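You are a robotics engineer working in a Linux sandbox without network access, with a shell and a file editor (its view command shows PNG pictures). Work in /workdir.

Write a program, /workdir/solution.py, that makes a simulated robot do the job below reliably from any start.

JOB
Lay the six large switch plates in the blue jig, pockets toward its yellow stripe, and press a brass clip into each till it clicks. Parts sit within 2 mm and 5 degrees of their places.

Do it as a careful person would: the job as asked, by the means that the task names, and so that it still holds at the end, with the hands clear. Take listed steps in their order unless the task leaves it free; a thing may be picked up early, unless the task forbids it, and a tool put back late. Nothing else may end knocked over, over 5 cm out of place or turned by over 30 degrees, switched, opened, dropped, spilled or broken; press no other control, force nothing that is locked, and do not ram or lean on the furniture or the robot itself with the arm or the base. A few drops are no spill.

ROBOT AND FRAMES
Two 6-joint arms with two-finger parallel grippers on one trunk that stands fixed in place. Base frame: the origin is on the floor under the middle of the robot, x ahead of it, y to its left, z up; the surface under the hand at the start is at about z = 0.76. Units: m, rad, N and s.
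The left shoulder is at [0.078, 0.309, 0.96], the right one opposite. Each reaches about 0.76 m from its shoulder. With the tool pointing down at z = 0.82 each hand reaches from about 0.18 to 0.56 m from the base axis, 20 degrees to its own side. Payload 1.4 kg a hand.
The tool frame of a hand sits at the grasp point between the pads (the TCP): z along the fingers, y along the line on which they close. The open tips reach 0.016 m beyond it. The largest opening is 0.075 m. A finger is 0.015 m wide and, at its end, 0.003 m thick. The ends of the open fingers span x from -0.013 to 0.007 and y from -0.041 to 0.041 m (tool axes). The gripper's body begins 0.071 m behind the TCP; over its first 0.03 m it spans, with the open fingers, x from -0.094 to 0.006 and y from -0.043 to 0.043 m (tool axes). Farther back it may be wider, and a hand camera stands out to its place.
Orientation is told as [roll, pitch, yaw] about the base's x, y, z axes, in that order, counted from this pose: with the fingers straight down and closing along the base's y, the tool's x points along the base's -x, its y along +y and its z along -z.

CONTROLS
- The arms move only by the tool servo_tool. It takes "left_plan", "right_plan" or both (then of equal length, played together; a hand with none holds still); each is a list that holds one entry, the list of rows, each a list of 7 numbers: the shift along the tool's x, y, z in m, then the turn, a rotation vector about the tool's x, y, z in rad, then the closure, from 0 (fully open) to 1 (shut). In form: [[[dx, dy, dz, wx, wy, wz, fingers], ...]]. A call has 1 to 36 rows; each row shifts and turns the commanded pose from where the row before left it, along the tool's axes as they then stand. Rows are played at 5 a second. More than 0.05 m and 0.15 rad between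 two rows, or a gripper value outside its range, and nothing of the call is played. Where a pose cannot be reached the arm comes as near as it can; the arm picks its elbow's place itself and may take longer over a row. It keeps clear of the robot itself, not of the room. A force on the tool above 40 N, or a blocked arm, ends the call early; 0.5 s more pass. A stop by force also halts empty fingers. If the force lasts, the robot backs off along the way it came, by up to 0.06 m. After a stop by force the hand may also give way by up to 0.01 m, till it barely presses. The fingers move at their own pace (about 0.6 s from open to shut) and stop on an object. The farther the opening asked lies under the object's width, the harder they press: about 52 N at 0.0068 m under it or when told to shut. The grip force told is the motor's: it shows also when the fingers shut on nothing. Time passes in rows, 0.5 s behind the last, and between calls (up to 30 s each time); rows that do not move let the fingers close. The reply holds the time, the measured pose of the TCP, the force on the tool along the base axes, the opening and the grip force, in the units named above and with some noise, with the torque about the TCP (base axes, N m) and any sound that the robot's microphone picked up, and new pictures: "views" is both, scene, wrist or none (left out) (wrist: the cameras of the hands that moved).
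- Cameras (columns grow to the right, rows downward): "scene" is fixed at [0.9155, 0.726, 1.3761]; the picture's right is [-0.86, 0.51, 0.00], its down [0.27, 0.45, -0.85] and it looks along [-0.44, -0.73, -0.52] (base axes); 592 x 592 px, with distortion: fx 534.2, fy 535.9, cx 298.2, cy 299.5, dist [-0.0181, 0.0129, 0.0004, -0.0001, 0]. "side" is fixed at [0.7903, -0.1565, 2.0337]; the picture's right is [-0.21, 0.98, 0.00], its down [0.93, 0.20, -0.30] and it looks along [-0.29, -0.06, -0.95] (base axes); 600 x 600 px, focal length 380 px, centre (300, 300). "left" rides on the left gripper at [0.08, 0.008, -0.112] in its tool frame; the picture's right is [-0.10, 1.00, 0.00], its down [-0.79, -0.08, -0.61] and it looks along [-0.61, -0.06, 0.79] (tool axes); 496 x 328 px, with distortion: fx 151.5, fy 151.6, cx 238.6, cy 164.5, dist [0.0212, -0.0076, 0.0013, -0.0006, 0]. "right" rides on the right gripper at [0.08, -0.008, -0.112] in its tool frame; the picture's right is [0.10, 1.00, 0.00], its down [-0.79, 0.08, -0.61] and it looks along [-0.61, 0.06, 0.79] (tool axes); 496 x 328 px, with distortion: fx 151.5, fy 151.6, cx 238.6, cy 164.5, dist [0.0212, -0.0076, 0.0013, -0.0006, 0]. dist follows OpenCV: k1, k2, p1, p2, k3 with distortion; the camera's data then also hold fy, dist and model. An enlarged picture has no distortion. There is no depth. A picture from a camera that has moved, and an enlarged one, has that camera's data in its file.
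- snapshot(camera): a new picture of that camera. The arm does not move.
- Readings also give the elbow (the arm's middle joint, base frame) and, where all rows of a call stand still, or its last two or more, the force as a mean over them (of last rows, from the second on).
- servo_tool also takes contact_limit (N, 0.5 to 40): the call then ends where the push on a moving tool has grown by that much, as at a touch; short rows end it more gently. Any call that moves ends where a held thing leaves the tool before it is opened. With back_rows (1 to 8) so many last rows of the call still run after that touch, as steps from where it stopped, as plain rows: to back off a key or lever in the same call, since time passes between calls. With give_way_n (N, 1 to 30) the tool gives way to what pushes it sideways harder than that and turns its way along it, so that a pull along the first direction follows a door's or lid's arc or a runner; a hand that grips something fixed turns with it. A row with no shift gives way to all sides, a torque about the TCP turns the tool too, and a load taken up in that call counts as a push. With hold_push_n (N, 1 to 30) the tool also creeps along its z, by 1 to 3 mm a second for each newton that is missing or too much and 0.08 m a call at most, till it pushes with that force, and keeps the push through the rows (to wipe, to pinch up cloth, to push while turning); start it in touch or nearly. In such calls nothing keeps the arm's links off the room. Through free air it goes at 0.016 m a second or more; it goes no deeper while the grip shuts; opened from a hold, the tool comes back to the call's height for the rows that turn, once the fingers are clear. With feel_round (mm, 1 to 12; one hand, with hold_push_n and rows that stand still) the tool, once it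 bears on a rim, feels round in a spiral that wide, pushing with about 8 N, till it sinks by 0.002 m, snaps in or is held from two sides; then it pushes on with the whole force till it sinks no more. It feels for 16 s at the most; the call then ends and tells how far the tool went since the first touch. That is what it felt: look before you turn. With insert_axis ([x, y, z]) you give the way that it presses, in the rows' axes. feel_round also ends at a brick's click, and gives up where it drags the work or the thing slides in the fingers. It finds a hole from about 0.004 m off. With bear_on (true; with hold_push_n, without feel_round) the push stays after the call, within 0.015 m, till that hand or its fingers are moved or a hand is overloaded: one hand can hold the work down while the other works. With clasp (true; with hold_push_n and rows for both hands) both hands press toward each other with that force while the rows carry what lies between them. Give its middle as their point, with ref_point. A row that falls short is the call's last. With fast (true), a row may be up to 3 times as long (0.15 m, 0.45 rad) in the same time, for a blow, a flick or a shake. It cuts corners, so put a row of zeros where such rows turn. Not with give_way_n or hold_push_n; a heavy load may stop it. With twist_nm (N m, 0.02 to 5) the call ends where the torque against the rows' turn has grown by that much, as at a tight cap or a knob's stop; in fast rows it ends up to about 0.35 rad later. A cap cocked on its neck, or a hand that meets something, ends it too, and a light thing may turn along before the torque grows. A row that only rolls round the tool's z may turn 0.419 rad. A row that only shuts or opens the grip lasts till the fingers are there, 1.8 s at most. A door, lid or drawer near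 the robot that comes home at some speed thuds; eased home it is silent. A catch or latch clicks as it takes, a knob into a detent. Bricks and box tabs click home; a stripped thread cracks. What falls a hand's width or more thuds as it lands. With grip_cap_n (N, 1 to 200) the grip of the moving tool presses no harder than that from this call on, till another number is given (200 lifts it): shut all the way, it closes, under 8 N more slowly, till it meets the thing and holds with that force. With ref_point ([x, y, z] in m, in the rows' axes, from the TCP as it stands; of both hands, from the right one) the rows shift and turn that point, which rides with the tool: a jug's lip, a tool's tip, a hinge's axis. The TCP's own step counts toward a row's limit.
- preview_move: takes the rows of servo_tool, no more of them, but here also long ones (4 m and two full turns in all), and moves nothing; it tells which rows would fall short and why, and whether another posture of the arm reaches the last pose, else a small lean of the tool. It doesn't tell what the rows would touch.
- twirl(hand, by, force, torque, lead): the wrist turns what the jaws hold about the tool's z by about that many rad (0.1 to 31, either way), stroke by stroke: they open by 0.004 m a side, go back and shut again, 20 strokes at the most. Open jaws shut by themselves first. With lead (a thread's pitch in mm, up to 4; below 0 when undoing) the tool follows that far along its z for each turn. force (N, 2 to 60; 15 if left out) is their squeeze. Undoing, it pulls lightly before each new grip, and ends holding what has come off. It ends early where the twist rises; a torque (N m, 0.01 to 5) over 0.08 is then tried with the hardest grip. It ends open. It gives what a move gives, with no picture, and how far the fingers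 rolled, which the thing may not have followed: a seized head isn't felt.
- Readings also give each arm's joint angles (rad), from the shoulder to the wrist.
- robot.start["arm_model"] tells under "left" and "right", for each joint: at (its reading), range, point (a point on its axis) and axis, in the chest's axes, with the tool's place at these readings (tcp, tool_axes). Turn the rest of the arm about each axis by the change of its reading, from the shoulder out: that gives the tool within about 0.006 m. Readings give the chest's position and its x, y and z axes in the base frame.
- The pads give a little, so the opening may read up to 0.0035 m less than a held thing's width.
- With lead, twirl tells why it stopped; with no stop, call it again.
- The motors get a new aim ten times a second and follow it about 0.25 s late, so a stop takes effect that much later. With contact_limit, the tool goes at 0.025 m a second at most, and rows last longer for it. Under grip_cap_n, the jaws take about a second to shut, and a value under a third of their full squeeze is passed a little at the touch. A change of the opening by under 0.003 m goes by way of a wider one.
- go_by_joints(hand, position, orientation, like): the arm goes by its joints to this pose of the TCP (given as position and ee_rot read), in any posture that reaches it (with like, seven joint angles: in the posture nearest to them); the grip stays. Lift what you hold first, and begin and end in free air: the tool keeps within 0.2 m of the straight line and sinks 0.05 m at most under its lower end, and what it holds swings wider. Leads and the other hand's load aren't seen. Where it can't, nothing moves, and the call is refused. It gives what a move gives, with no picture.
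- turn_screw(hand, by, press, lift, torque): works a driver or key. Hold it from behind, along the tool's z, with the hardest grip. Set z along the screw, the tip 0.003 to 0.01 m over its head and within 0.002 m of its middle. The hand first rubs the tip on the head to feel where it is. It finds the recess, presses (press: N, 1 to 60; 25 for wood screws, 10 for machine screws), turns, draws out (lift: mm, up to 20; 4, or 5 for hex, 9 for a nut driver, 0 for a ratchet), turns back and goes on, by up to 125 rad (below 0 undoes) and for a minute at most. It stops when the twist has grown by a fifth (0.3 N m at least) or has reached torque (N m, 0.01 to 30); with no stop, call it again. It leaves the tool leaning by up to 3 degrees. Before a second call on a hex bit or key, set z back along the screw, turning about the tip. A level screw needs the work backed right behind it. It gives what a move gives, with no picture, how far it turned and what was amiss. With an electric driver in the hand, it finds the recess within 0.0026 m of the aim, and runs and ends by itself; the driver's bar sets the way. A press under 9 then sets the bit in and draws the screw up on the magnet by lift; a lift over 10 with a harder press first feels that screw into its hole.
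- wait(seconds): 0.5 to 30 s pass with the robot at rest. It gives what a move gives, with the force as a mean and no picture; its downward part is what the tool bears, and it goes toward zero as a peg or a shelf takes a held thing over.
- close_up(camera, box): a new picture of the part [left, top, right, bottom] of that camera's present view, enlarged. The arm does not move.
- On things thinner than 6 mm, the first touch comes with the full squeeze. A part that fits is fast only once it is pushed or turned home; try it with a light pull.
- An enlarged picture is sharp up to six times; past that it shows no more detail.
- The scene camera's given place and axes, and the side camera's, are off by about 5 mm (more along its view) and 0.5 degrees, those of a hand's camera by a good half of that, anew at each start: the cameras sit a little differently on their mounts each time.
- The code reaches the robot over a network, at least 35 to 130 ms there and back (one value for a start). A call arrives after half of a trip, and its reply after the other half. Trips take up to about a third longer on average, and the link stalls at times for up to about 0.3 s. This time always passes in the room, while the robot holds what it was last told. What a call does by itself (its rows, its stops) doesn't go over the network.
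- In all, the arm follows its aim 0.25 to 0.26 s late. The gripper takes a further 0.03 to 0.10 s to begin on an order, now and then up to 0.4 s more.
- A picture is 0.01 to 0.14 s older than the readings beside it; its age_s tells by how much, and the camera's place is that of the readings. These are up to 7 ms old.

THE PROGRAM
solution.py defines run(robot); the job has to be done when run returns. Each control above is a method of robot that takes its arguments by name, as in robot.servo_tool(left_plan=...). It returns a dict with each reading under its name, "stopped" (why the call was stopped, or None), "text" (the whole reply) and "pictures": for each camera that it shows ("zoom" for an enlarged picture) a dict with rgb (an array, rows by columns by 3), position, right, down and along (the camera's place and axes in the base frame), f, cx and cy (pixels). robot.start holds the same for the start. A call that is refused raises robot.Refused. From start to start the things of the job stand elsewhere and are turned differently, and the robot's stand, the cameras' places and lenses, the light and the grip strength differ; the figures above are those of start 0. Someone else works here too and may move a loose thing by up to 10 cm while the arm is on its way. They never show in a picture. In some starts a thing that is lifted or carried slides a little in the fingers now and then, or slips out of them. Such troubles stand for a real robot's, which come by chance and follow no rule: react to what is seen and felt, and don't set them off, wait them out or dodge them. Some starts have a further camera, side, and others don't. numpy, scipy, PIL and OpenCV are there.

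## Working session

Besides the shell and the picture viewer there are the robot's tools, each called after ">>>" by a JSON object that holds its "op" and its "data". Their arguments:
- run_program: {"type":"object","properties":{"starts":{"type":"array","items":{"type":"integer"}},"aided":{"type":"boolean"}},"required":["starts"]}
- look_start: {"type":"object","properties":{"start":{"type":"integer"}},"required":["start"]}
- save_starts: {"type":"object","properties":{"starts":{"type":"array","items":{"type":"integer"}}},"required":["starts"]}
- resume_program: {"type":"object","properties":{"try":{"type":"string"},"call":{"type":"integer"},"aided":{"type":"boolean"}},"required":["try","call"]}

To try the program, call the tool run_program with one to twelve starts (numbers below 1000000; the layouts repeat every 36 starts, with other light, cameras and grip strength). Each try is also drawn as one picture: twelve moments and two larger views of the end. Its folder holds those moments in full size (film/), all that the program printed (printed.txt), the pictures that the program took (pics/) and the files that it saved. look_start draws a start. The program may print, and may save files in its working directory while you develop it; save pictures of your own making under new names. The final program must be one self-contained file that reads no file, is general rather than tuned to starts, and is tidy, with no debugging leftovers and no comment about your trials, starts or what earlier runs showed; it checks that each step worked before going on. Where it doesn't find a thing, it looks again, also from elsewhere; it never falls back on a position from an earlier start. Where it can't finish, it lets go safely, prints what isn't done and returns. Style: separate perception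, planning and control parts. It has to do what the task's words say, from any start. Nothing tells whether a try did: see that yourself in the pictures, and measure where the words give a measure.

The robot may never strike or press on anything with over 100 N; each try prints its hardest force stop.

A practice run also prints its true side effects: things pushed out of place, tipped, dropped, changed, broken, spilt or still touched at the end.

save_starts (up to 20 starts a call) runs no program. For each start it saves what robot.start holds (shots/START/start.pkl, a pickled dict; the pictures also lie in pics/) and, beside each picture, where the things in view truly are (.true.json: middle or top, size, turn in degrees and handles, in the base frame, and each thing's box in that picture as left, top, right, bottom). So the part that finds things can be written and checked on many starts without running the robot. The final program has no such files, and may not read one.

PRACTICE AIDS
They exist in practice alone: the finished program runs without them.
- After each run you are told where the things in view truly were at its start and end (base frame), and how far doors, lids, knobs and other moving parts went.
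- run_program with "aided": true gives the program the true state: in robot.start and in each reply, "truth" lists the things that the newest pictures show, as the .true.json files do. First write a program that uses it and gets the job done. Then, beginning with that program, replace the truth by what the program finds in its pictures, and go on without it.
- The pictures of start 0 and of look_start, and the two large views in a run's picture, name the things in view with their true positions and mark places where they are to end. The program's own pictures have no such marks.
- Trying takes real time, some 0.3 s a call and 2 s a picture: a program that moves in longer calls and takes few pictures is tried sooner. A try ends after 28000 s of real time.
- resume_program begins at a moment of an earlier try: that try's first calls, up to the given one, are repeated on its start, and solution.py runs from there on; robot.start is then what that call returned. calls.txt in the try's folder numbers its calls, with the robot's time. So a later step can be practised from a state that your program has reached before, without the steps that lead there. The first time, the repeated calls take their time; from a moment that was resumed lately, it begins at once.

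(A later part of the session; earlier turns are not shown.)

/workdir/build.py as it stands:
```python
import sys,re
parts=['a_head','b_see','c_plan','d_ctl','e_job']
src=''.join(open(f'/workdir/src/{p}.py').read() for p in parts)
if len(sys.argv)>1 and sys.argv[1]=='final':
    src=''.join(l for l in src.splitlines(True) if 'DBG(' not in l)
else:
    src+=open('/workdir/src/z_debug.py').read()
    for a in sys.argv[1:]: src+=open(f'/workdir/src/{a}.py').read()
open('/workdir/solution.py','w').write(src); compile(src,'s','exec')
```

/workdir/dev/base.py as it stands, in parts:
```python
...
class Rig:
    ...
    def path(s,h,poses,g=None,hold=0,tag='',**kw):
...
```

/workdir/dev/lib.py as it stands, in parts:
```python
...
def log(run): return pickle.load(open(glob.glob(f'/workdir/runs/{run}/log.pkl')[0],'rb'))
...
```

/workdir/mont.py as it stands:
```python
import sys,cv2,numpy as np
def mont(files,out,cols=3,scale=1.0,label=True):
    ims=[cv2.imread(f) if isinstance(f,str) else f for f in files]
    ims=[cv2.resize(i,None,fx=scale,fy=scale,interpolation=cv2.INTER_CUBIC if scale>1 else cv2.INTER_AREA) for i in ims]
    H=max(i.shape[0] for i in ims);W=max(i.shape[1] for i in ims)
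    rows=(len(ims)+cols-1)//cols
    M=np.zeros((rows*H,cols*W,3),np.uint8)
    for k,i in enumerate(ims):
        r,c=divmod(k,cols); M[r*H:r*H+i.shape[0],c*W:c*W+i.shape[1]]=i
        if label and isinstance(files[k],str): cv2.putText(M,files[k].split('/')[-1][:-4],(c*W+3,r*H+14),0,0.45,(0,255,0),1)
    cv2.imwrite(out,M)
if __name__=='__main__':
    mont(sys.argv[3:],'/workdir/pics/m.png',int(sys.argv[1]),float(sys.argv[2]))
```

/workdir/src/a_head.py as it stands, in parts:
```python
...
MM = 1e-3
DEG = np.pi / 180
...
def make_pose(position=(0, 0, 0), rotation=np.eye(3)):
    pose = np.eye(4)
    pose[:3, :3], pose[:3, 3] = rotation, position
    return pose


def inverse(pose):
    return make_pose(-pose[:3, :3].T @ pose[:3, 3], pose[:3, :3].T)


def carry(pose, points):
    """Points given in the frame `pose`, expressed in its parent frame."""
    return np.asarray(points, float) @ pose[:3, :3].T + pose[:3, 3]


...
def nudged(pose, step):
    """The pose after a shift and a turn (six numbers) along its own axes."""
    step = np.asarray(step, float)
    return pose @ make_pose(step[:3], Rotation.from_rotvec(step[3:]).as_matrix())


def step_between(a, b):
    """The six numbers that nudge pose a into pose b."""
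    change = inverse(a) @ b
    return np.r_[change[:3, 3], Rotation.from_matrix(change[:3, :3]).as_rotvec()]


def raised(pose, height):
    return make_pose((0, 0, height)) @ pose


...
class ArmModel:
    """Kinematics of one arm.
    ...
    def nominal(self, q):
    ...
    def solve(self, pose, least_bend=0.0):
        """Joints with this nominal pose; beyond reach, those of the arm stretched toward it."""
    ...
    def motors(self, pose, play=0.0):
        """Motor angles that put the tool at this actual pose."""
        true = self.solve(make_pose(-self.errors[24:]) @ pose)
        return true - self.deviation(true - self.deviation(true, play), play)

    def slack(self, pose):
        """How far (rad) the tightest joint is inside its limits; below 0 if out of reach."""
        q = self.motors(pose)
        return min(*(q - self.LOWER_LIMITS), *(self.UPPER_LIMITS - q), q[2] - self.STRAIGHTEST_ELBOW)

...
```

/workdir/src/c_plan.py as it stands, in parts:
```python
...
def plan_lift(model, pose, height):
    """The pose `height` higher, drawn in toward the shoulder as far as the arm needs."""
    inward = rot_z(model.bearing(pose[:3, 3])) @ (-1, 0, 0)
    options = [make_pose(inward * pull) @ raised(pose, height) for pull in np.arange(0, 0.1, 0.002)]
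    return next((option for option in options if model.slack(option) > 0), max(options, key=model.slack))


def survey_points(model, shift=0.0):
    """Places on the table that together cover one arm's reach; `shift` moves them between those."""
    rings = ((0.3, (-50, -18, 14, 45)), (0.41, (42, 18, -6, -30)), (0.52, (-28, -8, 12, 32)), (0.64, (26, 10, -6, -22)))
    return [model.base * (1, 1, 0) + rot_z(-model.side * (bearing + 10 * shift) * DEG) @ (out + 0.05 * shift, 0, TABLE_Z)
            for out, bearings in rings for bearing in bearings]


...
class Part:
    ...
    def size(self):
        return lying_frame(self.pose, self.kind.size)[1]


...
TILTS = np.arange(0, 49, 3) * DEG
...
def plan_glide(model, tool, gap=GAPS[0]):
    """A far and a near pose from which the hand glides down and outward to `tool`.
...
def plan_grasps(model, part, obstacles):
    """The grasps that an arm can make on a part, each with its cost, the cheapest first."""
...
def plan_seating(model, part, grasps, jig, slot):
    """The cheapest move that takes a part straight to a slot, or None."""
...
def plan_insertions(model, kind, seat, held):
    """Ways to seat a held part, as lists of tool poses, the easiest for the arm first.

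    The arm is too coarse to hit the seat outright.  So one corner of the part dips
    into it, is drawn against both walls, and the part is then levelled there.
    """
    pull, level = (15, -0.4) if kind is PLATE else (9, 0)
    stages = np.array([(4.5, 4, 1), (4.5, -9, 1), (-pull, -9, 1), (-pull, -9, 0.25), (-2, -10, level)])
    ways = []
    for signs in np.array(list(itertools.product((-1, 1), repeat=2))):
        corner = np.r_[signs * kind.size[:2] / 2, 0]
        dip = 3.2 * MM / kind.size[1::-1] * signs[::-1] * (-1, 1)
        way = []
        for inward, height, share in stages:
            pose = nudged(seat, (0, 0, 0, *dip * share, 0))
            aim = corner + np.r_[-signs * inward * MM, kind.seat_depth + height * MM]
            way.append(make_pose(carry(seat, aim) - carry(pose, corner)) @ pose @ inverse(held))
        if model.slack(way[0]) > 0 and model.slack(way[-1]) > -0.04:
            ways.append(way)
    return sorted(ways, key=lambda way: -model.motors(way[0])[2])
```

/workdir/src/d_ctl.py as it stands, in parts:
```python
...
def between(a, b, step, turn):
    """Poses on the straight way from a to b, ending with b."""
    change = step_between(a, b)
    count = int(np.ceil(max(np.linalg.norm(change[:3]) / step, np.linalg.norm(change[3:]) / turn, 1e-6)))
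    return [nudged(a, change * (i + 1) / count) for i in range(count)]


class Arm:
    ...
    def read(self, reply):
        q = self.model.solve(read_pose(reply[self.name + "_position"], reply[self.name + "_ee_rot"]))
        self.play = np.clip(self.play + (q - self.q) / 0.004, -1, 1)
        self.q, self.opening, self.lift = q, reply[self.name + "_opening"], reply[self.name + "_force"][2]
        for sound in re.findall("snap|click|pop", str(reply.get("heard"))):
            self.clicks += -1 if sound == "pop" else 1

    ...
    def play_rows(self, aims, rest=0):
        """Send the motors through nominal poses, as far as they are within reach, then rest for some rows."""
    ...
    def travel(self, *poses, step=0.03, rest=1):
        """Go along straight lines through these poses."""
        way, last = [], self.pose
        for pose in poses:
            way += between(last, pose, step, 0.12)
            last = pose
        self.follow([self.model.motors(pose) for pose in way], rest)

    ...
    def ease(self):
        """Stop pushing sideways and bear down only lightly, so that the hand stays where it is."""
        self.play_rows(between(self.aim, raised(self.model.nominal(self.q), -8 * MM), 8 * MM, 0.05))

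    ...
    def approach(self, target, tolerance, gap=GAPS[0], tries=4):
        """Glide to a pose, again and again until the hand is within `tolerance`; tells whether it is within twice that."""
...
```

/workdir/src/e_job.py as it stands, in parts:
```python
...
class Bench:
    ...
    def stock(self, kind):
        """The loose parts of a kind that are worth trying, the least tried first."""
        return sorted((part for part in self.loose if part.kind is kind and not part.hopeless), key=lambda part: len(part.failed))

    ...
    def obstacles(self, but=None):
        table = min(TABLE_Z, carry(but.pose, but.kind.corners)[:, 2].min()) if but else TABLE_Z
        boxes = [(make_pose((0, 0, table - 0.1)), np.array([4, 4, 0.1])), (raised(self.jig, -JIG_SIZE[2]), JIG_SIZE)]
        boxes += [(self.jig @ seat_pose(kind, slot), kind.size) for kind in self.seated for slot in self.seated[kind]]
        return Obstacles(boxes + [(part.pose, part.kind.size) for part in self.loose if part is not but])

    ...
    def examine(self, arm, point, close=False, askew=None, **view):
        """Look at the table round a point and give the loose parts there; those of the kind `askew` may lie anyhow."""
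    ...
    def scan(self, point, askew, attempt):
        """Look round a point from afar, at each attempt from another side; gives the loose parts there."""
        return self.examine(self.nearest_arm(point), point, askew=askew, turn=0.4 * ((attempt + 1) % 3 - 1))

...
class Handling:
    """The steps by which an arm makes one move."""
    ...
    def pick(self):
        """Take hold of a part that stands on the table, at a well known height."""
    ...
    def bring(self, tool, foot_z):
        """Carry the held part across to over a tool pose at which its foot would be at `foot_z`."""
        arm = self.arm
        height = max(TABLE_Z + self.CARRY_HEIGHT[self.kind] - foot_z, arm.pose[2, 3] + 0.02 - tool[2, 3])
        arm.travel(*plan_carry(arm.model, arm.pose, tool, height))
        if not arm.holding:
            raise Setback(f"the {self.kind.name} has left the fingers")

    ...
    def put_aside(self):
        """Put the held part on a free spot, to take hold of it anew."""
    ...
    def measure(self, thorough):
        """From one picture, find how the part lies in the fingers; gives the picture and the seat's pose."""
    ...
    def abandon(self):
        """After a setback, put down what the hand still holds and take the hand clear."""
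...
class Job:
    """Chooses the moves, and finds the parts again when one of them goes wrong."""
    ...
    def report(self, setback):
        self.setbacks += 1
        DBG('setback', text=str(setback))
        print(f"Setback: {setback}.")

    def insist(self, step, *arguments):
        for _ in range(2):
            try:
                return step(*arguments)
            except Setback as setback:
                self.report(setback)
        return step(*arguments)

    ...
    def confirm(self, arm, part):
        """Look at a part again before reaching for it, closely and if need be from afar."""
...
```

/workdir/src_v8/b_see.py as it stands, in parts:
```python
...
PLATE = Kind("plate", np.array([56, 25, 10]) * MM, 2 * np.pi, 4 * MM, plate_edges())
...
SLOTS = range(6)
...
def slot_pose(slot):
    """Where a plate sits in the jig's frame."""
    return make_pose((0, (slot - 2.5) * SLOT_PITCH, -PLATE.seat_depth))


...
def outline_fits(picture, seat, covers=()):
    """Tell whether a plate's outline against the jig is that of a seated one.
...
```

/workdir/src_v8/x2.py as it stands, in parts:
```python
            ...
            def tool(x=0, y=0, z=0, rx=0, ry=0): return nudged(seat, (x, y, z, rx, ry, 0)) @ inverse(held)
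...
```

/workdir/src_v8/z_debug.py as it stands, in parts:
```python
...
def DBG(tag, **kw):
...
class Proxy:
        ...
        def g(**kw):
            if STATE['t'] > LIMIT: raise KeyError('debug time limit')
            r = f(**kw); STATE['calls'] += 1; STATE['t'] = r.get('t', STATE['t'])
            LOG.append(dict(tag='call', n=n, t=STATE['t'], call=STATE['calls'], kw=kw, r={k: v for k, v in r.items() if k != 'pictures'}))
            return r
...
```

```bash
cd /workdir && cat > src/x8.py <<'E'

# ---- insertion variants (development only)
LIMIT = 2600
BASE = [(4.5, 4, 1), (4.5, -9, 1), (-15, -9, 1), (-15, -9, 0.25), (-2, -10, -0.4)]
DEEP = [(4.5, 4, 1), (4.5, -14, 1), (-15, -14, 1), (-15, -14, 0.25), (-2, -14, -0.4)]
VARIANTS = dict(
    base=(3.2, BASE, 0, True), way1=(3.2, BASE, 1, True), deep=(3.2, DEEP, 0, True),
    keep=(3.2, BASE[:4] + [(-13, -10, -0.4), (-2, -10, -0.2)], 0, True), nolag=(3.2, BASE, 0, False),
    pull=(3.2, [(4.5, 4, 1), (4.5, -12, 1), (-22, -12, 1), (-22, -12, 0.25), (-2, -12, -0.4)], 0, True),
    dip=(4.4, BASE[:4] + [(-2, -10, -0.3)], 0, True), way1deep=(3.2, DEEP, 1, True))
def _ways(model, kind, seat, held, dipmm, stages):
    ways = []
    for signs in np.array(list(itertools.product((-1, 1), repeat=2))):
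        corner = np.r_[signs * kind.size[:2] / 2, 0]
        dip = dipmm * MM / kind.size[1::-1] * signs[::-1] * (-1, 1)
        way = []
        for inward, height, share in stages:
            pose = nudged(seat, (0, 0, 0, *dip * share, 0))
            aim = corner + np.r_[-signs * inward * MM, kind.seat_depth + height * MM]
            way.append(make_pose(carry(seat, aim) - carry(pose, corner)) @ pose @ inverse(held))
        if model.slack(way[0]) > 0 and model.slack(way[-1]) > -0.04:
            ways.append((way, signs))
    return sorted(ways, key=lambda way: -model.motors(way[0][0])[2])
def _attempt(h, name, seat, split=False):
    arm = h.arm; dipmm, stages, index, lag = VARIANTS[name]
    ways = _ways(arm.model, h.kind, seat, h.held, dipmm, stages)
    way, signs = ways[index % len(ways)]
    arm.approach(way[0], (1.5 * MM, 1.5 * MM, 2 * MM))
    first = (way[0] - arm.pose)[:3, 3]
    def note(stage):
        picture, seat = h.measure(thorough=False)
        part = arm.pose @ h.held
        DBG('trial', name=name, stage=stage, signs=signs, off=step_between(seat, part) * 1e3, lift=arm.lift, first=first, grasp=(h.grasp.quarter, h.grasp.tilt), fits=outline_fits(picture, seat), q=arm.q)
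        return seat
    if split:
        note(0)
        for k in range(1, len(way)):
            poses = between(way[k - 1], way[k], 2.5 * MM, 0.12)
            aims, at = [], getattr(h, 'at', None) if k > 1 else arm.q
            for q in (arm.model.motors(p) for p in poses):
                aims.append(arm.model.nominal(q + arm.LAG * np.clip((q - at) / 0.003, -1, 1))); at = np.clip(at, q - 0.003, q + 0.003)
            h.at = at; arm.play_rows(aims, 1); seat = note(k)
    elif lag:
        arm.travel(*way[1:], step=2.5 * MM); seat = note(9)
    else:
        arm.travel(way[1], step=2.5 * MM, rest=0)
        extra = arm.model.solve(arm.aim) - arm.model.motors(way[1])
        poses = [p for a, b in zip(way[1:], way[2:]) for p in between(a, b, 2.5 * MM, 0.12)]
        arm.play_rows([arm.model.nominal(arm.model.motors(p) + extra) for p in poses], 1); seat = note(9)
    arm.ease()
    arm.travel(plan_lift(arm.model, arm.pose, 0.008), plan_glide(arm.model, way[0])[0], step=4 * MM)
    return seat
def _work(self):
    bench = self.bench; arm = bench.arms[1]; model = arm.model
    self.insist(bench.calibrate, arm)
    for point in survey_points(model)[4:12]: bench.examine(arm, point)
    rng = np.random.default_rng(int(abs(arm.q).sum() * 1e6))
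    for quarter, tilt in ((0, 7), (1, 7), (0, 5), (0, 7)):
        slot = min(SLOTS, key=lambda s: abs((bench.jig @ slot_pose(s))[1, 3] - (0.09 if tilt == 7 else 0.06)))
        moves = []
        for part in bench.stock(PLATE):
            grasps = [(c, g) for c, g in plan_grasps(model, part, bench.obstacles(but=part)) if g.quarter == quarter and abs(g.tilt - TILTS[tilt]) < 0.01 and g.ahead == 0]
            moves.append(plan_seating(model, part, grasps, bench.jig, slot))
        move = min(filter(None, moves), key=lambda m: m.cost, default=None)
        if move is None: print('no move', quarter, tilt); continue
        try:
            self.confirm(arm, move.part)
            h = Handling(bench, arm, move); h.pick(); bench.loose.remove(move.part)
            h.bring(move.goal @ inverse(h.held), move.goal[2, 3])
            _, seat = h.measure(thorough=True)
            seat = _attempt(h, 'base', seat, split=True)
            for _ in range(2):
                for name in rng.permutation(list(VARIANTS)): seat = _attempt(h, str(name), seat)
            h.put_aside(); bench.scan(arm.pose[:3, 3], None, 0)
        except Setback as s:
            self.report(s)
            if 'h' in locals(): h.abandon()
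Job.work = _work
E
python3 build.py x8
```

```text
(no output)
```

>>> {"op": "run_program", "data": {"starts": [98,111,120,95,127,113]}}

```text
start 98: the program ran to its end; ended at 1624 s after 619 calls; force stops 0; side effects: none; picture: runs/027_start98/film.png
truly, at the start (base frame, m): large switch plate middle [0.486, -0.056, 0.765], turned -96.0 degrees; large switch plate middle [0.436, -0.27, 0.765], turned 7.0 degrees; large switch plate middle [0.601, -0.455, 0.765], turned -169.0 degrees; large switch plate middle [0.537, -0.11, 0.765], turned 87.0 degrees; large switch plate middle [0.508, -0.192, 0.765], turned -22.0 degrees; large switch plate middle [0.567, -0.325, 0.765], turned -57.0 degrees; brass contact clip middle [0.467, 0.321, 0.766], turned 173.0 degrees; brass contact clip middle [0.453, 0.193, 0.766], turned -143.0 degrees; brass contact clip middle [0.504, 0.216, 0.766], turned 106.0 degrees; brass contact clip middle [0.45, 0.357, 0.766], turned -9.0 degrees; brass contact clip middle [0.57, 0.263, 0.766], turned -140.0 degrees; brass contact clip middle [0.489, 0.401, 0.766], turned -112.0 degrees; press lever middle [0.566, -0.721, 1.047], turned to -0.0 degrees (shut 0.0, open 95.0); assembled switch plate middle [0.624, -0.258, 0.762], turned 84.0 degrees; microfibre cloth middle [0.308, -0.788, 0.763]
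truly, at the end (base frame, m): large switch plate middle [0.491, -0.035, 0.765], turned -59.0 degrees; large switch plate middle [0.513, -0.239, 0.765], turned 7.0 degrees; large switch plate middle [0.601, -0.455, 0.765], turned -169.0 degrees; large switch plate middle [0.537, -0.11, 0.765], turned 87.0 degrees; large switch plate middle [0.498, -0.176, 0.765], turned 16.0 degrees; large switch plate middle [0.553, -0.293, 0.765], turned -1.0 degrees; brass contact clip middle [0.467, 0.321, 0.766], turned 173.0 degrees; brass contact clip middle [0.453, 0.193, 0.766], turned -143.0 degrees; brass contact clip middle [0.504, 0.216, 0.766], turned 106.0 degrees; brass contact clip middle [0.45, 0.357, 0.766], turned -9.0 degrees; brass contact clip middle [0.57, 0.263, 0.766], turned -140.0 degrees; brass contact clip middle [0.489, 0.401, 0.766], turned -112.0 degrees; press lever middle [0.566, -0.721, 1.047], turned to -0.0 degrees (shut 0.0, open 95.0); microfibre cloth middle [0.308, -0.788, 0.763]
truly, parts that move: press lever turns from 0 (shut) to 95 (open) degrees: -0 at the start, -0 to -0 on the way, -0 at the end; press ram slides from 0 (shut) to 62 (open) mm: -0 at the start, -0 to -0 on the way, -0 at the end; probe arm turns from -48 (shut) to 0 (open) degrees: -48 at the start, -48 to -48 on the way, -48 at the end
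Not done: slot 1 lacks its plate; slot 2 lacks its plate; slot 3 lacks its plate; slot 4 lacks its plate; slot 5 lacks its plate; slot 6 lacks its plate; slot 1 lacks its clip; slot 2 lacks its clip; slot 3 lacks its clip; slot 4 lacks its clip; slot 5 lacks its clip; slot 6 lacks its clip.
t 1624 calls 619 cpu 47

start 111: the program ran to its end; ended at 1430 s after 577 calls; force stops 0; side effects: none; picture: runs/027_start111/film.png
truly, at the start (base frame, m): large switch plate middle [0.501, -0.161, 0.765], turned 43.0 degrees; large switch plate middle [0.431, -0.241, 0.765], turned 17.0 degrees; large switch plate middle [0.688, -0.34, 0.765], turned -51.0 degrees; large switch plate middle [0.542, -0.04, 0.765], turned 62.0 degrees; large switch plate middle [0.519, -0.248, 0.765], turned 27.0 degrees; large switch plate middle [0.599, -0.325, 0.765], turned -170.0 degrees; brass contact clip middle [0.293, 0.181, 0.766], turned 159.0 degrees; brass contact clip middle [0.523, 0.198, 0.766], turned -30.0 degrees; brass contact clip middle [0.596, 0.173, 0.766], turned 43.0 degrees; brass contact clip middle [0.472, -0.093, 0.766], turned 135.0 degrees; brass contact clip middle [0.447, 0.168, 0.766], turned 70.0 degrees; brass contact clip middle [0.518, 0.26, 0.766], turned -3.0 degrees; assembled switch plate middle [0.624, -0.258, 0.762], turned 84.0 degrees; assembled switch plate middle [0.63, -0.22, 0.762], turned 85.0 degrees; assembled switch plate middle [0.639, -0.183, 0.762], turned 85.0 degrees; contact clip middle [0.51, 0.042, 0.765], turned 129.0 degrees
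truly, at the end (base frame, m): large switch plate middle [0.523, -0.117, 0.765], turned 21.0 degrees; large switch plate middle [0.421, -0.197, 0.765], turned -74.0 degrees; large switch plate middle [0.688, -0.34, 0.765], turned -51.0 degrees; large switch plate middle [0.542, -0.04, 0.765], turned 62.0 degrees; large switch plate middle [0.482, -0.201, 0.765], turned 12.0 degrees; large switch plate middle [0.599, -0.325, 0.765], turned -170.0 degrees; brass contact clip middle [0.293, 0.181, 0.766], turned 159.0 degrees; brass contact clip middle [0.523, 0.198, 0.766], turned -30.0 degrees; brass contact clip middle [0.596, 0.173, 0.766], turned 43.0 degrees; brass contact clip middle [0.472, -0.093, 0.766], turned 135.0 degrees; brass contact clip middle [0.447, 0.168, 0.766], turned 70.0 degrees; brass contact clip middle [0.518, 0.26, 0.766], turned -3.0 degrees; press lever middle [0.566, -0.721, 1.047], turned to -0.0 degrees (shut 0.0, open 95.0); microfibre cloth middle [0.307, -0.788, 0.763]
truly, parts that move: press lever turns from 0 (shut) to 95 (open) degrees: -0 at the start, -0 to -0 on the way, -0 at the end; press ram slides from 0 (shut) to 62 (open) mm: -0 at the start, -0 to -0 on the way, -0 at the end; probe arm turns from -48 (shut) to 0 (open) degrees: -48 at the start, -48 to -48 on the way, -48 at the end
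Not done: slot 1 lacks its plate; slot 2 lacks its plate; slot 3 lacks its plate; slot 4 lacks its plate; slot 5 lacks its plate; slot 6 lacks its plate; slot 1 lacks its clip; slot 2 lacks its clip; slot 3 lacks its clip; slot 4 lacks its clip; slot 5 lacks its clip; slot 6 lacks its clip.
t 1430 calls 577 cpu 47

start 120: the program ran to its end; ended at 1382 s after 570 calls; force stops 0; side effects: none; picture: runs/027_start120/film.png
truly, at the start (base frame, m): large switch plate middle [0.496, -0.047, 0.765], turned 147.0 degrees; large switch plate middle [0.437, -0.261, 0.765], turned -19.0 degrees; large switch plate middle [0.448, -0.119, 0.765], turned 156.0 degrees; large switch plate middle [0.648, -0.288, 0.765], turned 6.0 degrees; large switch plate middle [0.563, -0.134, 0.765], turned 88.0 degrees; large switch plate middle [0.554, -0.306, 0.765], turned 2.0 degrees; brass contact clip middle [0.523, 0.323, 0.766], turned 175.0 degrees; brass contact clip middle [0.411, 0.327, 0.766], turned 115.0 degrees; brass contact clip middle [0.447, 0.442, 0.766], turned 159.0 degrees; brass contact clip middle [0.455, 0.102, 0.766], turned -94.0 degrees; brass contact clip middle [0.678, 0.269, 0.766], turned 5.0 degrees; brass contact clip middle [0.442, 0.21, 0.766], turned -168.0 degrees; contact clip middle [0.513, 0.12, 0.765], turned -134.0 degrees; contact clip middle [0.51, 0.092, 0.765], turned 129.0 degrees; contact clip middle [0.516, 0.104, 0.765], turned 108.0 degrees; contact clip middle [0.522, 0.136, 0.765], turned -161.0 degrees
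truly, at the end (base frame, m): large switch plate middle [0.496, -0.047, 0.765], turned 147.0 degrees; large switch plate middle [0.375, -0.167, 0.765], turned 24.0 degrees; large switch plate middle [0.448, -0.119, 0.765], turned 156.0 degrees; large switch plate middle [0.648, -0.288, 0.765], turned 6.0 degrees; large switch plate middle [0.563, -0.134, 0.765], turned 88.0 degrees; large switch plate middle [0.436, -0.227, 0.765], turned 12.0 degrees; brass contact clip middle [0.523, 0.323, 0.766], turned 175.0 degrees; brass contact clip middle [0.411, 0.327, 0.766], turned 115.0 degrees; brass contact clip middle [0.447, 0.442, 0.766], turned 159.0 degrees; brass contact clip middle [0.455, 0.102, 0.766], turned -94.0 degrees; brass contact clip middle [0.678, 0.269, 0.766], turned 5.0 degrees; brass contact clip middle [0.442, 0.21, 0.766], turned -168.0 degrees; press lever middle [0.566, -0.671, 1.047], turned to -0.0 degrees (shut 0.0, open 95.0); microfibre cloth middle [0.307, -0.738, 0.763]
truly, parts that move: press lever turns from 0 (shut) to 95 (open) degrees: -0 at the start, -0 to -0 on the way, -0 at the end; press ram slides from 0 (shut) to 62 (open) mm: -0 at the start, -0 to -0 on the way, -0 at the end; probe arm turns from -48 (shut) to 0 (open) degrees: -48 at the start, -48 to -48 on the way, -48 at the end
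Not done: slot 1 lacks its plate; slot 2 lacks its plate; slot 3 lacks its plate; slot 4 lacks its plate; slot 5 lacks its plate; slot 6 lacks its plate; slot 1 lacks its clip; slot 2 lacks its clip; slot 3 lacks its clip; slot 4 lacks its clip; slot 5 lacks its clip; slot 6 lacks its clip.
t 1382 calls 570 cpu 46

start 95: the program ran to its end; ended at 1418 s after 574 calls; force stops 0; side effects: none; picture: runs/027_start95/film.png
truly, at the start (base frame, m): large switch plate middle [0.524, -0.292, 0.765], turned 124.0 degrees; large switch plate middle [0.437, -0.148, 0.765], turned 19.0 degrees; large switch plate middle [0.558, -0.22, 0.765], turned 0.0 degrees; large switch plate middle [0.623, -0.372, 0.765], turned -161.0 degrees; large switch plate middle [0.542, -0.063, 0.765], turned -57.0 degrees; large switch plate middle [0.527, -0.377, 0.765], turned 24.0 degrees; brass contact clip middle [0.637, 0.336, 0.766], turned -169.0 degrees; brass contact clip middle [0.466, 0.401, 0.766], turned 80.0 degrees; brass contact clip middle [0.482, 0.254, 0.766], turned 68.0 degrees; brass contact clip middle [0.504, 0.034, 0.766], turned -142.0 degrees; brass contact clip middle [0.595, -0.006, 0.766], turned 42.0 degrees; brass contact clip middle [0.597, 0.301, 0.766], turned -109.0 degrees; contact clip middle [0.51, 0.092, 0.765], turned 129.0 degrees; contact clip middle [0.513, 0.12, 0.765], turned -134.0 degrees; contact clip middle [0.516, 0.104, 0.765], turned 108.0 degrees; microfibre cloth middle [0.307, -0.738, 0.763]
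truly, at the end (base frame, m): large switch plate middle [0.524, -0.292, 0.765], turned 124.0 degrees; large switch plate middle [0.462, -0.126, 0.765], turned -67.0 degrees; large switch plate middle [0.401, -0.151, 0.765], turned 24.0 degrees; large switch plate middle [0.623, -0.372, 0.765], turned -161.0 degrees; large switch plate middle [0.542, -0.063, 0.765], turned -57.0 degrees; large switch plate middle [0.461, -0.227, 0.765], turned 10.0 degrees; brass contact clip middle [0.637, 0.336, 0.766], turned -169.0 degrees; brass contact clip middle [0.466, 0.401, 0.766], turned 80.0 degrees; brass contact clip middle [0.482, 0.254, 0.766], turned 68.0 degrees; brass contact clip middle [0.504, 0.034, 0.766], turned -142.0 degrees; brass contact clip middle [0.595, -0.006, 0.766], turned 42.0 degrees; brass contact clip middle [0.597, 0.301, 0.766], turned -109.0 degrees; press lever middle [0.566, -0.671, 1.047], turned to -0.0 degrees (shut 0.0, open 95.0); microfibre cloth middle [0.307, -0.738, 0.763]
truly, parts that move: press lever turns from 0 (shut) to 95 (open) degrees: -0 at the start, -0 to -0 on the way, -0 at the end; press ram slides from 0 (shut) to 62 (open) mm: -0 at the start, -0 to -0 on the way, -0 at the end; probe arm turns from -48 (shut) to 0 (open) degrees: -48 at the start, -48 to -48 on the way, -48 at the end
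Not done: slot 1 lacks its plate; slot 2 lacks its plate; slot 3 lacks its plate; slot 4 lacks its plate; slot 5 lacks its plate; slot 6 lacks its plate; slot 1 lacks its clip; slot 2 lacks its clip; slot 3 lacks its clip; slot 4 lacks its clip; slot 5 lacks its clip; slot 6 lacks its clip.
t 1418 calls 574 cpu 45

start 127: the program ran to its end; ended at 1356 s after 559 calls; force stops 0; side effects: none; picture: runs/027_start127/film.png
truly, at the start (base frame, m): large switch plate middle [0.574, -0.344, 0.765], turned -11.0 degrees; large switch plate middle [0.433, -0.213, 0.765], turned -4.0 degrees; large switch plate middle [0.491, -0.342, 0.765], turned -16.0 degrees; large switch plate middle [0.507, -0.227, 0.765], turned 122.0 degrees; large switch plate middle [0.544, -0.077, 0.765], turned -174.0 degrees; large switch plate middle [0.553, -0.51, 0.765], turned -76.0 degrees; brass contact clip middle [0.455, 0.256, 0.766], turned 52.0 degrees; brass contact clip middle [0.308, 0.25, 0.766], turned -48.0 degrees; brass contact clip middle [0.501, 0.285, 0.766], turned 60.0 degrees; brass contact clip middle [0.615, 0.19, 0.766], turned -175.0 degrees; brass contact clip middle [0.497, 0.211, 0.766], turned 90.0 degrees; brass contact clip middle [0.606, 0.225, 0.766], turned -71.0 degrees; contact clip middle [0.51, 0.042, 0.765], turned 129.0 degrees; contact clip middle [0.527, 0.04, 0.765], turned 106.0 degrees; contact clip middle [0.516, 0.054, 0.765], turned 108.0 degrees; contact clip middle [0.513, 0.07, 0.765], turned -134.0 degrees
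truly, at the end (base frame, m): large switch plate middle [0.557, -0.176, 0.765], turned 15.0 degrees; large switch plate middle [0.5, -0.136, 0.765], turned 22.0 degrees; large switch plate middle [0.433, -0.194, 0.765], turned -73.0 degrees; large switch plate middle [0.507, -0.227, 0.765], turned 122.0 degrees; large switch plate middle [0.544, -0.077, 0.765], turned -174.0 degrees; large switch plate middle [0.553, -0.51, 0.765], turned -76.0 degrees; brass contact clip middle [0.455, 0.256, 0.766], turned 52.0 degrees; brass contact clip middle [0.308, 0.25, 0.766], turned -48.0 degrees; brass contact clip middle [0.501, 0.285, 0.766], turned 60.0 degrees; brass contact clip middle [0.615, 0.19, 0.766], turned -175.0 degrees; brass contact clip middle [0.497, 0.211, 0.766], turned 90.0 degrees; brass contact clip middle [0.606, 0.225, 0.766], turned -71.0 degrees; press lever middle [0.566, -0.721, 1.047], turned to -0.0 degrees (shut 0.0, open 95.0); microfibre cloth middle [0.307, -0.788, 0.763]
truly, parts that move: press lever turns from 0 (shut) to 95 (open) degrees: -0 at the start, -0 to -0 on the way, -0 at the end; press ram slides from 0 (shut) to 62 (open) mm: -0 at the start, -0 to -0 on the way, -0 at the end; probe arm turns from -48 (shut) to 0 (open) degrees: -48 at the start, -48 to -48 on the way, -48 at the end
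Not done: slot 1 lacks its plate; slot 2 lacks its plate; slot 3 lacks its plate; slot 4 lacks its plate; slot 5 lacks its plate; slot 6 lacks its plate; slot 1 lacks its clip; slot 2 lacks its clip; slot 3 lacks its clip; slot 4 lacks its clip; slot 5 lacks its clip; slot 6 lacks its clip.
t 1356 calls 559 cpu 45

start 113: the program ran to its end; ended at 1381 s after 560 calls; force stops 0; side effects: none; picture: runs/027_start113/film.png
truly, at the start (base frame, m): large switch plate middle [0.514, -0.088, 0.765], turned -110.0 degrees; large switch plate middle [0.433, -0.256, 0.765], turned -8.0 degrees; large switch plate middle [0.539, 0.013, 0.765], turned -155.0 degrees; large switch plate middle [0.5, -0.438, 0.765], turned 154.0 degrees; large switch plate middle [0.478, -0.338, 0.765], turned 83.0 degrees; large switch plate middle [0.557, -0.337, 0.765], turned -163.0 degrees; brass contact clip middle [0.418, 0.297, 0.766], turned -71.0 degrees; brass contact clip middle [0.465, 0.341, 0.766], turned 74.0 degrees; brass contact clip middle [0.529, 0.277, 0.766], turned -95.0 degrees; brass contact clip middle [0.454, 0.172, 0.766], turned 92.0 degrees; brass contact clip middle [0.616, 0.144, 0.766], turned -159.0 degrees; brass contact clip middle [0.489, 0.239, 0.766], turned -88.0 degrees; contact clip middle [0.51, 0.092, 0.765], turned 129.0 degrees; contact clip middle [0.527, 0.09, 0.765], turned 106.0 degrees; contact clip middle [0.515, 0.104, 0.765], turned 108.0 degrees; fitted contact clip middle [0.625, -0.202, 0.763], turned 84.0 degrees
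truly, at the end (base frame, m): large switch plate middle [0.514, -0.088, 0.765], turned -110.0 degrees; large switch plate middle [0.478, -0.227, 0.765], turned 10.0 degrees; large switch plate middle [0.539, 0.013, 0.765], turned -155.0 degrees; large switch plate middle [0.543, -0.167, 0.765], turned -74.0 degrees; large switch plate middle [0.416, -0.147, 0.765], turned 22.0 degrees; large switch plate middle [0.557, -0.337, 0.765], turned -163.0 degrees; brass contact clip middle [0.418, 0.297, 0.766], turned -71.0 degrees; brass contact clip middle [0.465, 0.341, 0.766], turned 74.0 degrees; brass contact clip middle [0.529, 0.277, 0.766], turned -95.0 degrees; brass contact clip middle [0.454, 0.172, 0.766], turned 92.0 degrees; brass contact clip middle [0.616, 0.144, 0.766], turned -159.0 degrees; brass contact clip middle [0.489, 0.239, 0.766], turned -88.0 degrees; microfibre cloth middle [0.308, -0.738, 0.763]; press lever middle [0.566, -0.671, 1.047], turned to -0.0 degrees (shut 0.0, open 95.0)
truly, parts that move: press lever turns from 0 (shut) to 95 (open) degrees: -0 at the start, -0 to -0 on the way, -0 at the end; press ram slides from 0 (shut) to 62 (open) mm: -0 at the start, -0 to -0 on the way, -0 at the end; probe arm turns from -48 (shut) to 0 (open) degrees: -48 at the start, -48 to -48 on the way, -48 at the end
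Not done: slot 1 lacks its plate; slot 2 lacks its plate; slot 3 lacks its plate; slot 4 lacks its plate; slot 5 lacks its plate; slot 6 lacks its plate; slot 1 lacks its clip; slot 2 lacks its clip; slot 3 lacks its clip; slot 4 lacks its clip; slot 5 lacks its clip; slot 6 lacks its clip.
t 1380 calls 560 cpu 46
```

```bash
cd /workdir && cat > /tmp/tr.py <<'E'
exec(open('/workdir/dev/lib.py').read())
import os,collections
T=collections.defaultdict(lambda: collections.defaultdict(list)); split=[]
for d in sorted(glob.glob(f'/workdir/runs/{sys.argv[1]}_start*')):
    run=os.path.basename(d); L=log(run)
    for e in L:
        if e['tag']!='trial': continue
        g='q%dt%d'%(e['grasp'][0],round(e['grasp'][1]/DEG))
        if e['stage']==9: T[e['name']][g].append((abs(e['off'][1])<1.7 and e['off'][2]<2.3 and abs(e['off'][0])<1.8,e['fits'],*e['off'],e['lift']))
        else: split.append((run,g,e))
for n in sorted(T):
    print(n.ljust(9),end=' ')
    for g in sorted(T[n]):
        a=np.array(T[n][g],float); print(g,'%2d/%2d(%2d)'%(a[:,0].sum(),len(a),a[:,1].sum()),'F%.1f'%a[:,8].mean(),end=' | ')
    print()
if len(sys.argv)>2:
  last=None
  for run,g,e in split:
    if e['stage']==0: print('\n',run[9:],g,e['signs'],end=' ')
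    print('[%s r%s F%.0f]'%(' '.join('%.1f'%x for x in e['off'][:3]),' '.join('%.0f'%x for x in e['off'][3:5]),e['lift']),end=' ')
E
OMP_NUM_THREADS=1 python3 /tmp/tr.py 027 v
```

```text
base      q0t15  5/12( 4) F2.8 | q0t21  9/24( 5) F3.4 | q1t21  2/12( 2) F2.9 | 
deep      q0t15 12/12(11) F3.9 | q0t21 19/24(11) F3.9 | q1t21  2/12( 5) F3.7 | 
dip       q0t15  3/12( 3) F2.9 | q0t21  5/24( 3) F3.6 | q1t21  1/12( 1) F2.9 | 
keep      q0t15  7/12( 5) F3.0 | q0t21  4/24( 2) F3.2 | q1t21  1/12( 1) F2.4 | 
nolag     q0t15 10/12(10) F3.5 | q0t21 19/24(17) F3.2 | q1t21  2/12( 8) F3.3 | 
pull      q0t15  5/12( 3) F3.4 | q0t21  4/24( 1) F4.0 | q1t21  1/12( 1) F3.7 | 
way1      q0t15 11/12( 6) F3.2 | q0t21 18/24( 0) F3.2 | q1t21  2/12( 3) F2.4 | 
way1deep  q0t15 10/12( 3) F4.4 | q0t21 10/24( 0) F4.7 | q1t21  2/12( 8) F3.8 | 

 111 q0t21 [-1 -1] [4.8 3.1 10.2 r123 -48 F-0] [4.0 1.4 3.3 r121 -50 F5] [-1.3 -2.9 8.0 r185 -99 F1] [-6.8 -10.5 4.4 r63 -26 F2] [0.4 -3.8 3.4 r-47 26 F3] 
 111 q1t21 [-1 -1] [6.3 3.1 10.3 r131 -54 F1] [7.0 4.5 3.2 r140 -60 F3] [-0.1 2.5 5.3 r196 -103 F-2] [-6.2 -6.9 4.2 r71 -36 F1] [-1.4 -1.8 2.3 r-37 31 F3] 
 111 q0t15 [-1 -1] [5.7 3.9 10.8 r116 -62 F0] [5.7 5.1 4.0 r122 -59 F4] [-0.4 -0.0 4.8 r177 -108 F-1] [-0.6 -0.8 5.6 r86 -61 F0] [0.6 -0.1 0.7 r-45 24 F2] 
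 111 q0t21 [-1 -1] [5.7 1.3 8.7 r100 -49 F1] [5.8 1.5 3.1 r107 -63 F6] [0.3 -0.2 4.5 r175 -110 F-1] [-4.6 -8.7 5.2 r54 -47 F2] [-0.4 -5.5 3.4 r-70 16 F2] 
 113 q0t21 [-1 -1] [5.7 2.9 10.9 r123 -57 F-0] [4.5 2.0 3.6 r128 -61 F4] [-0.4 -0.7 5.8 r189 -104 F-1] [-5.7 -7.5 6.1 r68 -45 F1] [0.3 -2.4 3.8 r-39 18 F2] 
 113 q1t21 [-1 -1] [4.4 4.3 10.7 r137 -51 F-0] [4.5 3.3 1.6 r134 -55 F4] [-4.5 -2.6 7.4 r179 -98 F1] [-7.7 -7.3 4.3 r72 -38 F3] [-4.5 -3.2 2.3 r-43 40 F3] 
 113 q0t15 [-1 -1] [5.1 3.4 12.9 r133 -54 F0] [6.3 3.8 3.7 r138 -60 F5] [-2.6 -3.7 8.4 r183 -98 F0] [-10.2 -12.3 4.8 r57 -30 F1] [0.3 -2.6 3.8 r-44 19 F2] 
 113 q0t21 [-1 -1] [6.4 4.9 13.4 r132 -59 F0] [5.5 4.4 3.2 r131 -60 F3] [0.6 -0.7 6.7 r186 -109 F0] [-7.1 -7.6 4.9 r59 -36 F2] [1.4 0.3 0.8 r-39 18 F0] 
 120 q0t21 [-1 -1] [7.1 4.5 12.4 r129 -56 F0] [7.3 4.0 3.2 r126 -59 F4] [1.0 -0.6 6.1 r185 -110 F-2] [-5.5 -10.9 3.9 r58 -34 F2] [1.6 -4.4 3.1 r-56 16 F2] 
 120 q1t21 [-1 -1] [5.4 2.7 10.6 r124 -45 F0] [5.2 3.8 2.0 r126 -49 F3] [-0.0 2.8 5.3 r184 -104 F-1] [-6.6 -8.3 3.3 r56 -25 F2] [-1.6 -3.1 2.0 r-57 41 F2] 
 120 q0t15 [-1 -1] [6.0 5.8 11.0 r121 -48 F0] [6.1 6.1 3.5 r123 -50 F5] [0.7 0.0 3.8 r175 -102 F-1] [-5.6 -6.1 4.2 r60 -28 F2] [-0.2 -5.5 3.5 r-62 29 F4] 
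 120 q0t21 [-1 -1] [6.6 5.7 11.9 r124 -56 F1] [6.1 3.5 3.7 r122 -57 F5] [-1.8 -2.5 8.4 r173 -103 F1] [-7.0 -10.2 4.9 r53 -31 F1] [0.6 -3.3 3.5 r-65 20 F2] 
 127 q0t21 [-1 -1] [4.8 4.4 10.5 r123 -48 F0] [5.7 3.6 3.5 r125 -52 F5] [0.2 -0.5 4.7 r182 -100 F-2] [-4.8 -6.3 5.1 r69 -36 F2] [0.7 -2.3 3.5 r-47 24 F3] 
 127 q1t21 [-1 -1] [5.9 2.7 11.5 r119 -49 F-0] [5.0 2.5 2.3 r122 -49 F4] [-0.0 2.2 4.9 r188 -98 F-2] [-4.7 -5.3 4.1 r64 -31 F2] [-2.0 -2.4 2.3 r-48 39 F3] 
 127 q0t15 [-1 -1] [7.0 4.0 12.6 r119 -48 F1] [6.2 3.2 3.7 r126 -54 F4] [-0.2 -0.3 4.5 r179 -97 F-1] [-3.8 -5.6 5.6 r76 -37 F1] [-0.5 -3.1 4.0 r-49 30 F4] 
 127 q0t21 [-1 -1] [4.5 4.5 11.9 r128 -46 F1] [4.8 3.1 3.8 r129 -47 F4] [-0.3 -0.8 6.1 r187 -96 F-1] [-6.6 -8.3 5.2 r73 -28 F2] [0.6 -2.6 3.7 r-41 25 F3] 
 95 q0t21 [-1 -1] [6.0 3.5 9.9 r124 -56 F0] [5.8 4.0 4.5 r127 -57 F4] [-1.1 -0.6 5.3 r180 -96 F-1] [-4.6 -5.5 6.0 r71 -37 F1] [-1.2 -2.9 4.1 r-53 26 F2] 
 95 q1t21 [-1 -1] [7.5 4.3 11.1 r127 -56 F0] [6.6 5.5 3.5 r133 -57 F4] [-0.6 0.6 5.1 r180 -107 F-2] [-5.3 -6.4 4.4 r65 -38 F2] [-2.2 -3.0 2.6 r-55 36 F3] 
 95 q0t15 [-1 -1] [7.2 4.9 11.4 r126 -55 F-0] [8.9 6.8 4.4 r132 -59 F6] [0.1 -0.5 5.2 r179 -94 F0] [-0.4 -0.5 4.4 r86 -44 F1] [0.1 -0.0 1.4 r-46 29 F2] 
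 95 q0t21 [-1 -1] [5.9 4.2 11.5 r112 -40 F0] [5.8 4.1 4.1 r109 -42 F4] [-0.7 -0.5 5.0 r158 -86 F-0] [-5.8 -6.0 5.1 r43 -26 F2] [-0.5 -2.3 4.1 r-66 34 F3] 
 98 q0t21 [-1 -1] [3.6 3.6 9.3 r121 -46 F1] [6.2 4.9 2.1 r129 -55 F4] [-0.4 -1.3 6.7 r184 -91 F1] [-5.4 -6.5 5.3 r66 -33 F1] [-2.6 -3.0 3.7 r-54 36 F3] 
 98 q1t21 [-1 -1] [6.9 4.1 12.1 r129 -58 F-0] [5.3 3.5 2.1 r132 -53 F3] [-0.1 2.2 6.3 r196 -101 F-2] [-6.9 -9.1 3.9 r72 -31 F2] [-2.2 -2.3 2.3 r-37 37 F2] 
 98 q0t15 [-1 -1] [4.5 3.0 12.9 r119 -60 F0] [4.3 3.0 4.8 r121 -70 F4] [-0.8 -0.8 5.9 r177 -122 F-2] [-5.8 -7.6 6.9 r63 -63 F2] [-3.7 -5.2 4.1 r-54 10 F3] 
 98 q0t21 [-1 -1] [5.7 2.7 7.1 r103 -62 F0] [11.1 8.1 2.1 r110 -65 F7] [5.8 2.6 3.5 r167 -102 F2] [4.9 0.7 0.6 r56 -55 F2] [7.5 1.7 2.0 r-75 9 F6] 
```

```bash
cd /workdir && cat > /tmp/tr2.py <<'E'
exec(open('/workdir/dev/lib.py').read())
import os,collections
for d in sorted(glob.glob(f'/workdir/runs/{sys.argv[1]}_start*')):
    run=os.path.basename(d); L=log(run); print(run,end=' ')
    for e in L:
        if e['tag']!='trial' or e['stage']!=9: continue
        g='q%dt%d'%(e['grasp'][0],round(e['grasp'][1]/DEG))
        if g==sys.argv[2] and e['name'] in sys.argv[3:]: print(e['name'],'[%s]%s'%(' '.join('%.1f'%x for x in e['off'][:3]),'*'*int(e['fits'])),end=' ')
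    print()
E
OMP_NUM_THREADS=1 python3 /tmp/tr2.py 027 q1t21 nolag deep base; OMP_NUM_THREADS=1 python3 /tmp/tr2.py 027 q0t21 nolag deep; cat dev/show.py
```

```text
027_start111 nolag [0.5 2.4 -0.8] deep [0.1 2.4 -0.9]* base [-4.1 -2.1 2.2] nolag [-0.1 2.6 -1.1]* base [-1.8 -7.3 2.2] deep [-5.1 -4.1 2.5] 
027_start113 nolag [0.5 0.8 0.1]* deep [0.5 0.7 0.2]* base [0.3 0.6 0.3]* nolag [0.6 0.8 0.2]* deep [0.5 0.5 0.3]* base [0.3 0.5 0.4]* 
027_start120 base [-4.6 -5.1 2.1] nolag [-4.7 -3.4 1.9] deep [-0.0 2.7 -1.4]* base [-8.0 -4.6 2.3] deep [-5.4 -4.0 2.1] nolag [0.0 2.9 -1.4]* 
027_start127 base [-4.3 -4.0 2.5] deep [0.1 2.4 -0.7] nolag [0.0 2.2 -1.0]* base [-6.3 -4.2 2.5] deep [-2.1 -1.5 2.4] nolag [0.3 2.5 -1.3]* 
027_start95 deep [0.3 2.4 -0.5] nolag [-0.2 2.4 -0.9]* base [-6.0 -4.3 2.5] base [-5.7 -5.4 2.5] nolag [-2.8 -1.3 2.1] deep [0.3 2.6 0.4] 
027_start98 base [-6.7 -4.2 2.7] nolag [-4.7 -4.4 2.3] deep [-3.3 -2.6 2.7] deep [-0.0 2.4 -0.8]* nolag [0.4 2.3 -1.1]* base [-4.8 -4.9 3.3] 
027_start111 deep [1.0 -0.3 0.5] nolag [0.8 -0.2 0.5]* nolag [0.7 -0.2 0.5]* deep [1.5 -1.2 3.5] nolag [1.3 -6.3 4.6] deep [0.4 -0.1 0.5] deep [0.3 -0.1 0.6] nolag [0.3 -5.1 5.0] 
027_start113 deep [0.2 0.2 0.7]* nolag [0.4 -0.0 2.0]* deep [0.4 0.1 2.7]* nolag [-1.4 0.0 1.8]* nolag [1.1 0.1 0.5]* deep [0.8 0.2 0.8] nolag [1.5 0.4 0.6] deep [1.1 0.2 0.9] 
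027_start120 nolag [1.6 -0.2 0.1]* deep [1.2 -0.3 -0.2]* nolag [1.3 -0.1 0.1]* deep [1.2 -0.2 0.3] nolag [0.6 0.4 0.5]* deep [0.1 0.0 0.4]* deep [0.1 0.2 0.7]* nolag [-0.0 0.0 0.8]* 
027_start127 deep [0.6 -0.1 0.7] nolag [-0.1 -0.1 1.2]* deep [-0.4 -0.2 1.4]* nolag [-0.5 -0.0 1.5]* nolag [0.3 -0.1 0.9]* deep [-0.5 -0.1 1.4] nolag [-0.8 -0.2 1.5]* deep [-1.0 -0.3 1.7]* 
027_start95 deep [-0.3 -0.1 1.3]* nolag [-0.5 -0.0 1.5]* nolag [0.2 -0.0 1.9] deep [-0.7 0.1 1.7] nolag [0.3 0.3 1.3]* deep [0.2 0.1 1.6]* nolag [-0.2 0.2 3.8] deep [-0.7 -0.0 2.3]* 
027_start98 nolag [1.8 0.6 -1.9]* deep [-0.6 -0.1 0.8]* deep [-0.9 -0.1 1.3] nolag [-1.1 -0.0 1.2]* nolag [1.7 0.1 0.2] deep [10.9 8.4 1.0] deep [14.5 10.3 1.9] nolag [4.7 0.9 -1.2] 
exec(open('/workdir/dev/lib.py').read())
# usage: show.py run tags first last cols
run=sys.argv[1]; tags=sys.argv[2].split(','); a=int(sys.argv[3]); b=int(sys.argv[4]); cols=int(sys.argv[5]) if len(sys.argv)>5 else 3
ims=[]
K={'plate':PLATE,'clip':CLIP}
for e in log(run):
    if 'picture' in e and (e['tag'] in tags or tags==['all']) and a<=e['call']<=b:
        p=pic(e['picture']); items=[]; t=f"{e['call']} {e['tag']}"
        edges=e['edges'] if 'edges' in e else K[e['kind']].edges if 'kind' in e else None
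        for f in ([e['fit']] if e.get('fit') else [])+list(e.get('fits',[])):
            items.append((K[f['kind']].edges if 'kind' in f else edges,f['pose'])); t+=' %.2f/%.2f'%(f['score'],f['seen'])
        ims.append(draw(p,items,1,t+' '+str(e.get('note',''))))
print(len(ims)); mont(ims[:15],'pics/m.png',cols,1)
```

```bash
cd /workdir && python3 - <<'E'
s=open('src/x8.py').read()
a=s.index('VARIANTS = dict('); b=s.index('def _ways')
s=s[:a]+'''def _st(depth, pull): return [(4.5, 4, 1), (4.5, -depth, 1), (-pull, -depth, 1), (-pull, -depth, 0.25), (-2, -depth - 1, -0.4)]
VARIANTS = dict(
    base=(0, BASE, 0, True), lean=(1, BASE, 0, True), lean_nolag=(1, BASE, 0, False), lean12=(1, _st(12, 15), 0, True),
    lean12_nolag=(1, _st(12, 15), 0, False), nolag12=(0, _st(12, 15), 0, False), lean11p11=(1, _st(11, 11), 0, True))
'''+s[b:]
s=s.replace('def _ways(model, kind, seat, held, dipmm, stages):','def _ways(model, kind, seat, held, leaning, stages):').replace('dip = dipmm * MM','dip = 3.2 * MM')
s=s.replace('''            way.append(make_pose(carry(seat, aim) - carry(pose, corner)) @ pose @ inverse(held))
''','''            tool = make_pose(carry(seat, aim) - carry(pose, corner)) @ pose @ inverse(held)
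            wrist = tool[:3, :3] @ (ArmModel.TOOL - (0, 0, ArmModel.WRIST))
            beyond = seat[:3, :2] @ signs * max(-inward, 0) * MM
            way.append(raised(tool, -leaning * max(beyond @ wrist / wrist[2] + 0.05 * np.linalg.norm(beyond), 0)))
''')
s=s.replace("((0, 7), (1, 7), (0, 5), (0, 7))","((0, 7), (1, 7), (0, 0), (1, 0), (0, 4))").replace("(0.09 if tilt == 7 else 0.06)","(0.09 if tilt == 7 else 0.06 if tilt else -0.06)")
s=s.replace("seat = _attempt(h, 'base', seat, split=True)","if tilt == 7: seat = _attempt(h, 'lean', seat, split=True)")
open('src/x8.py','w').write(s)
E
python3 build.py x8
```

```text
(no output)
```

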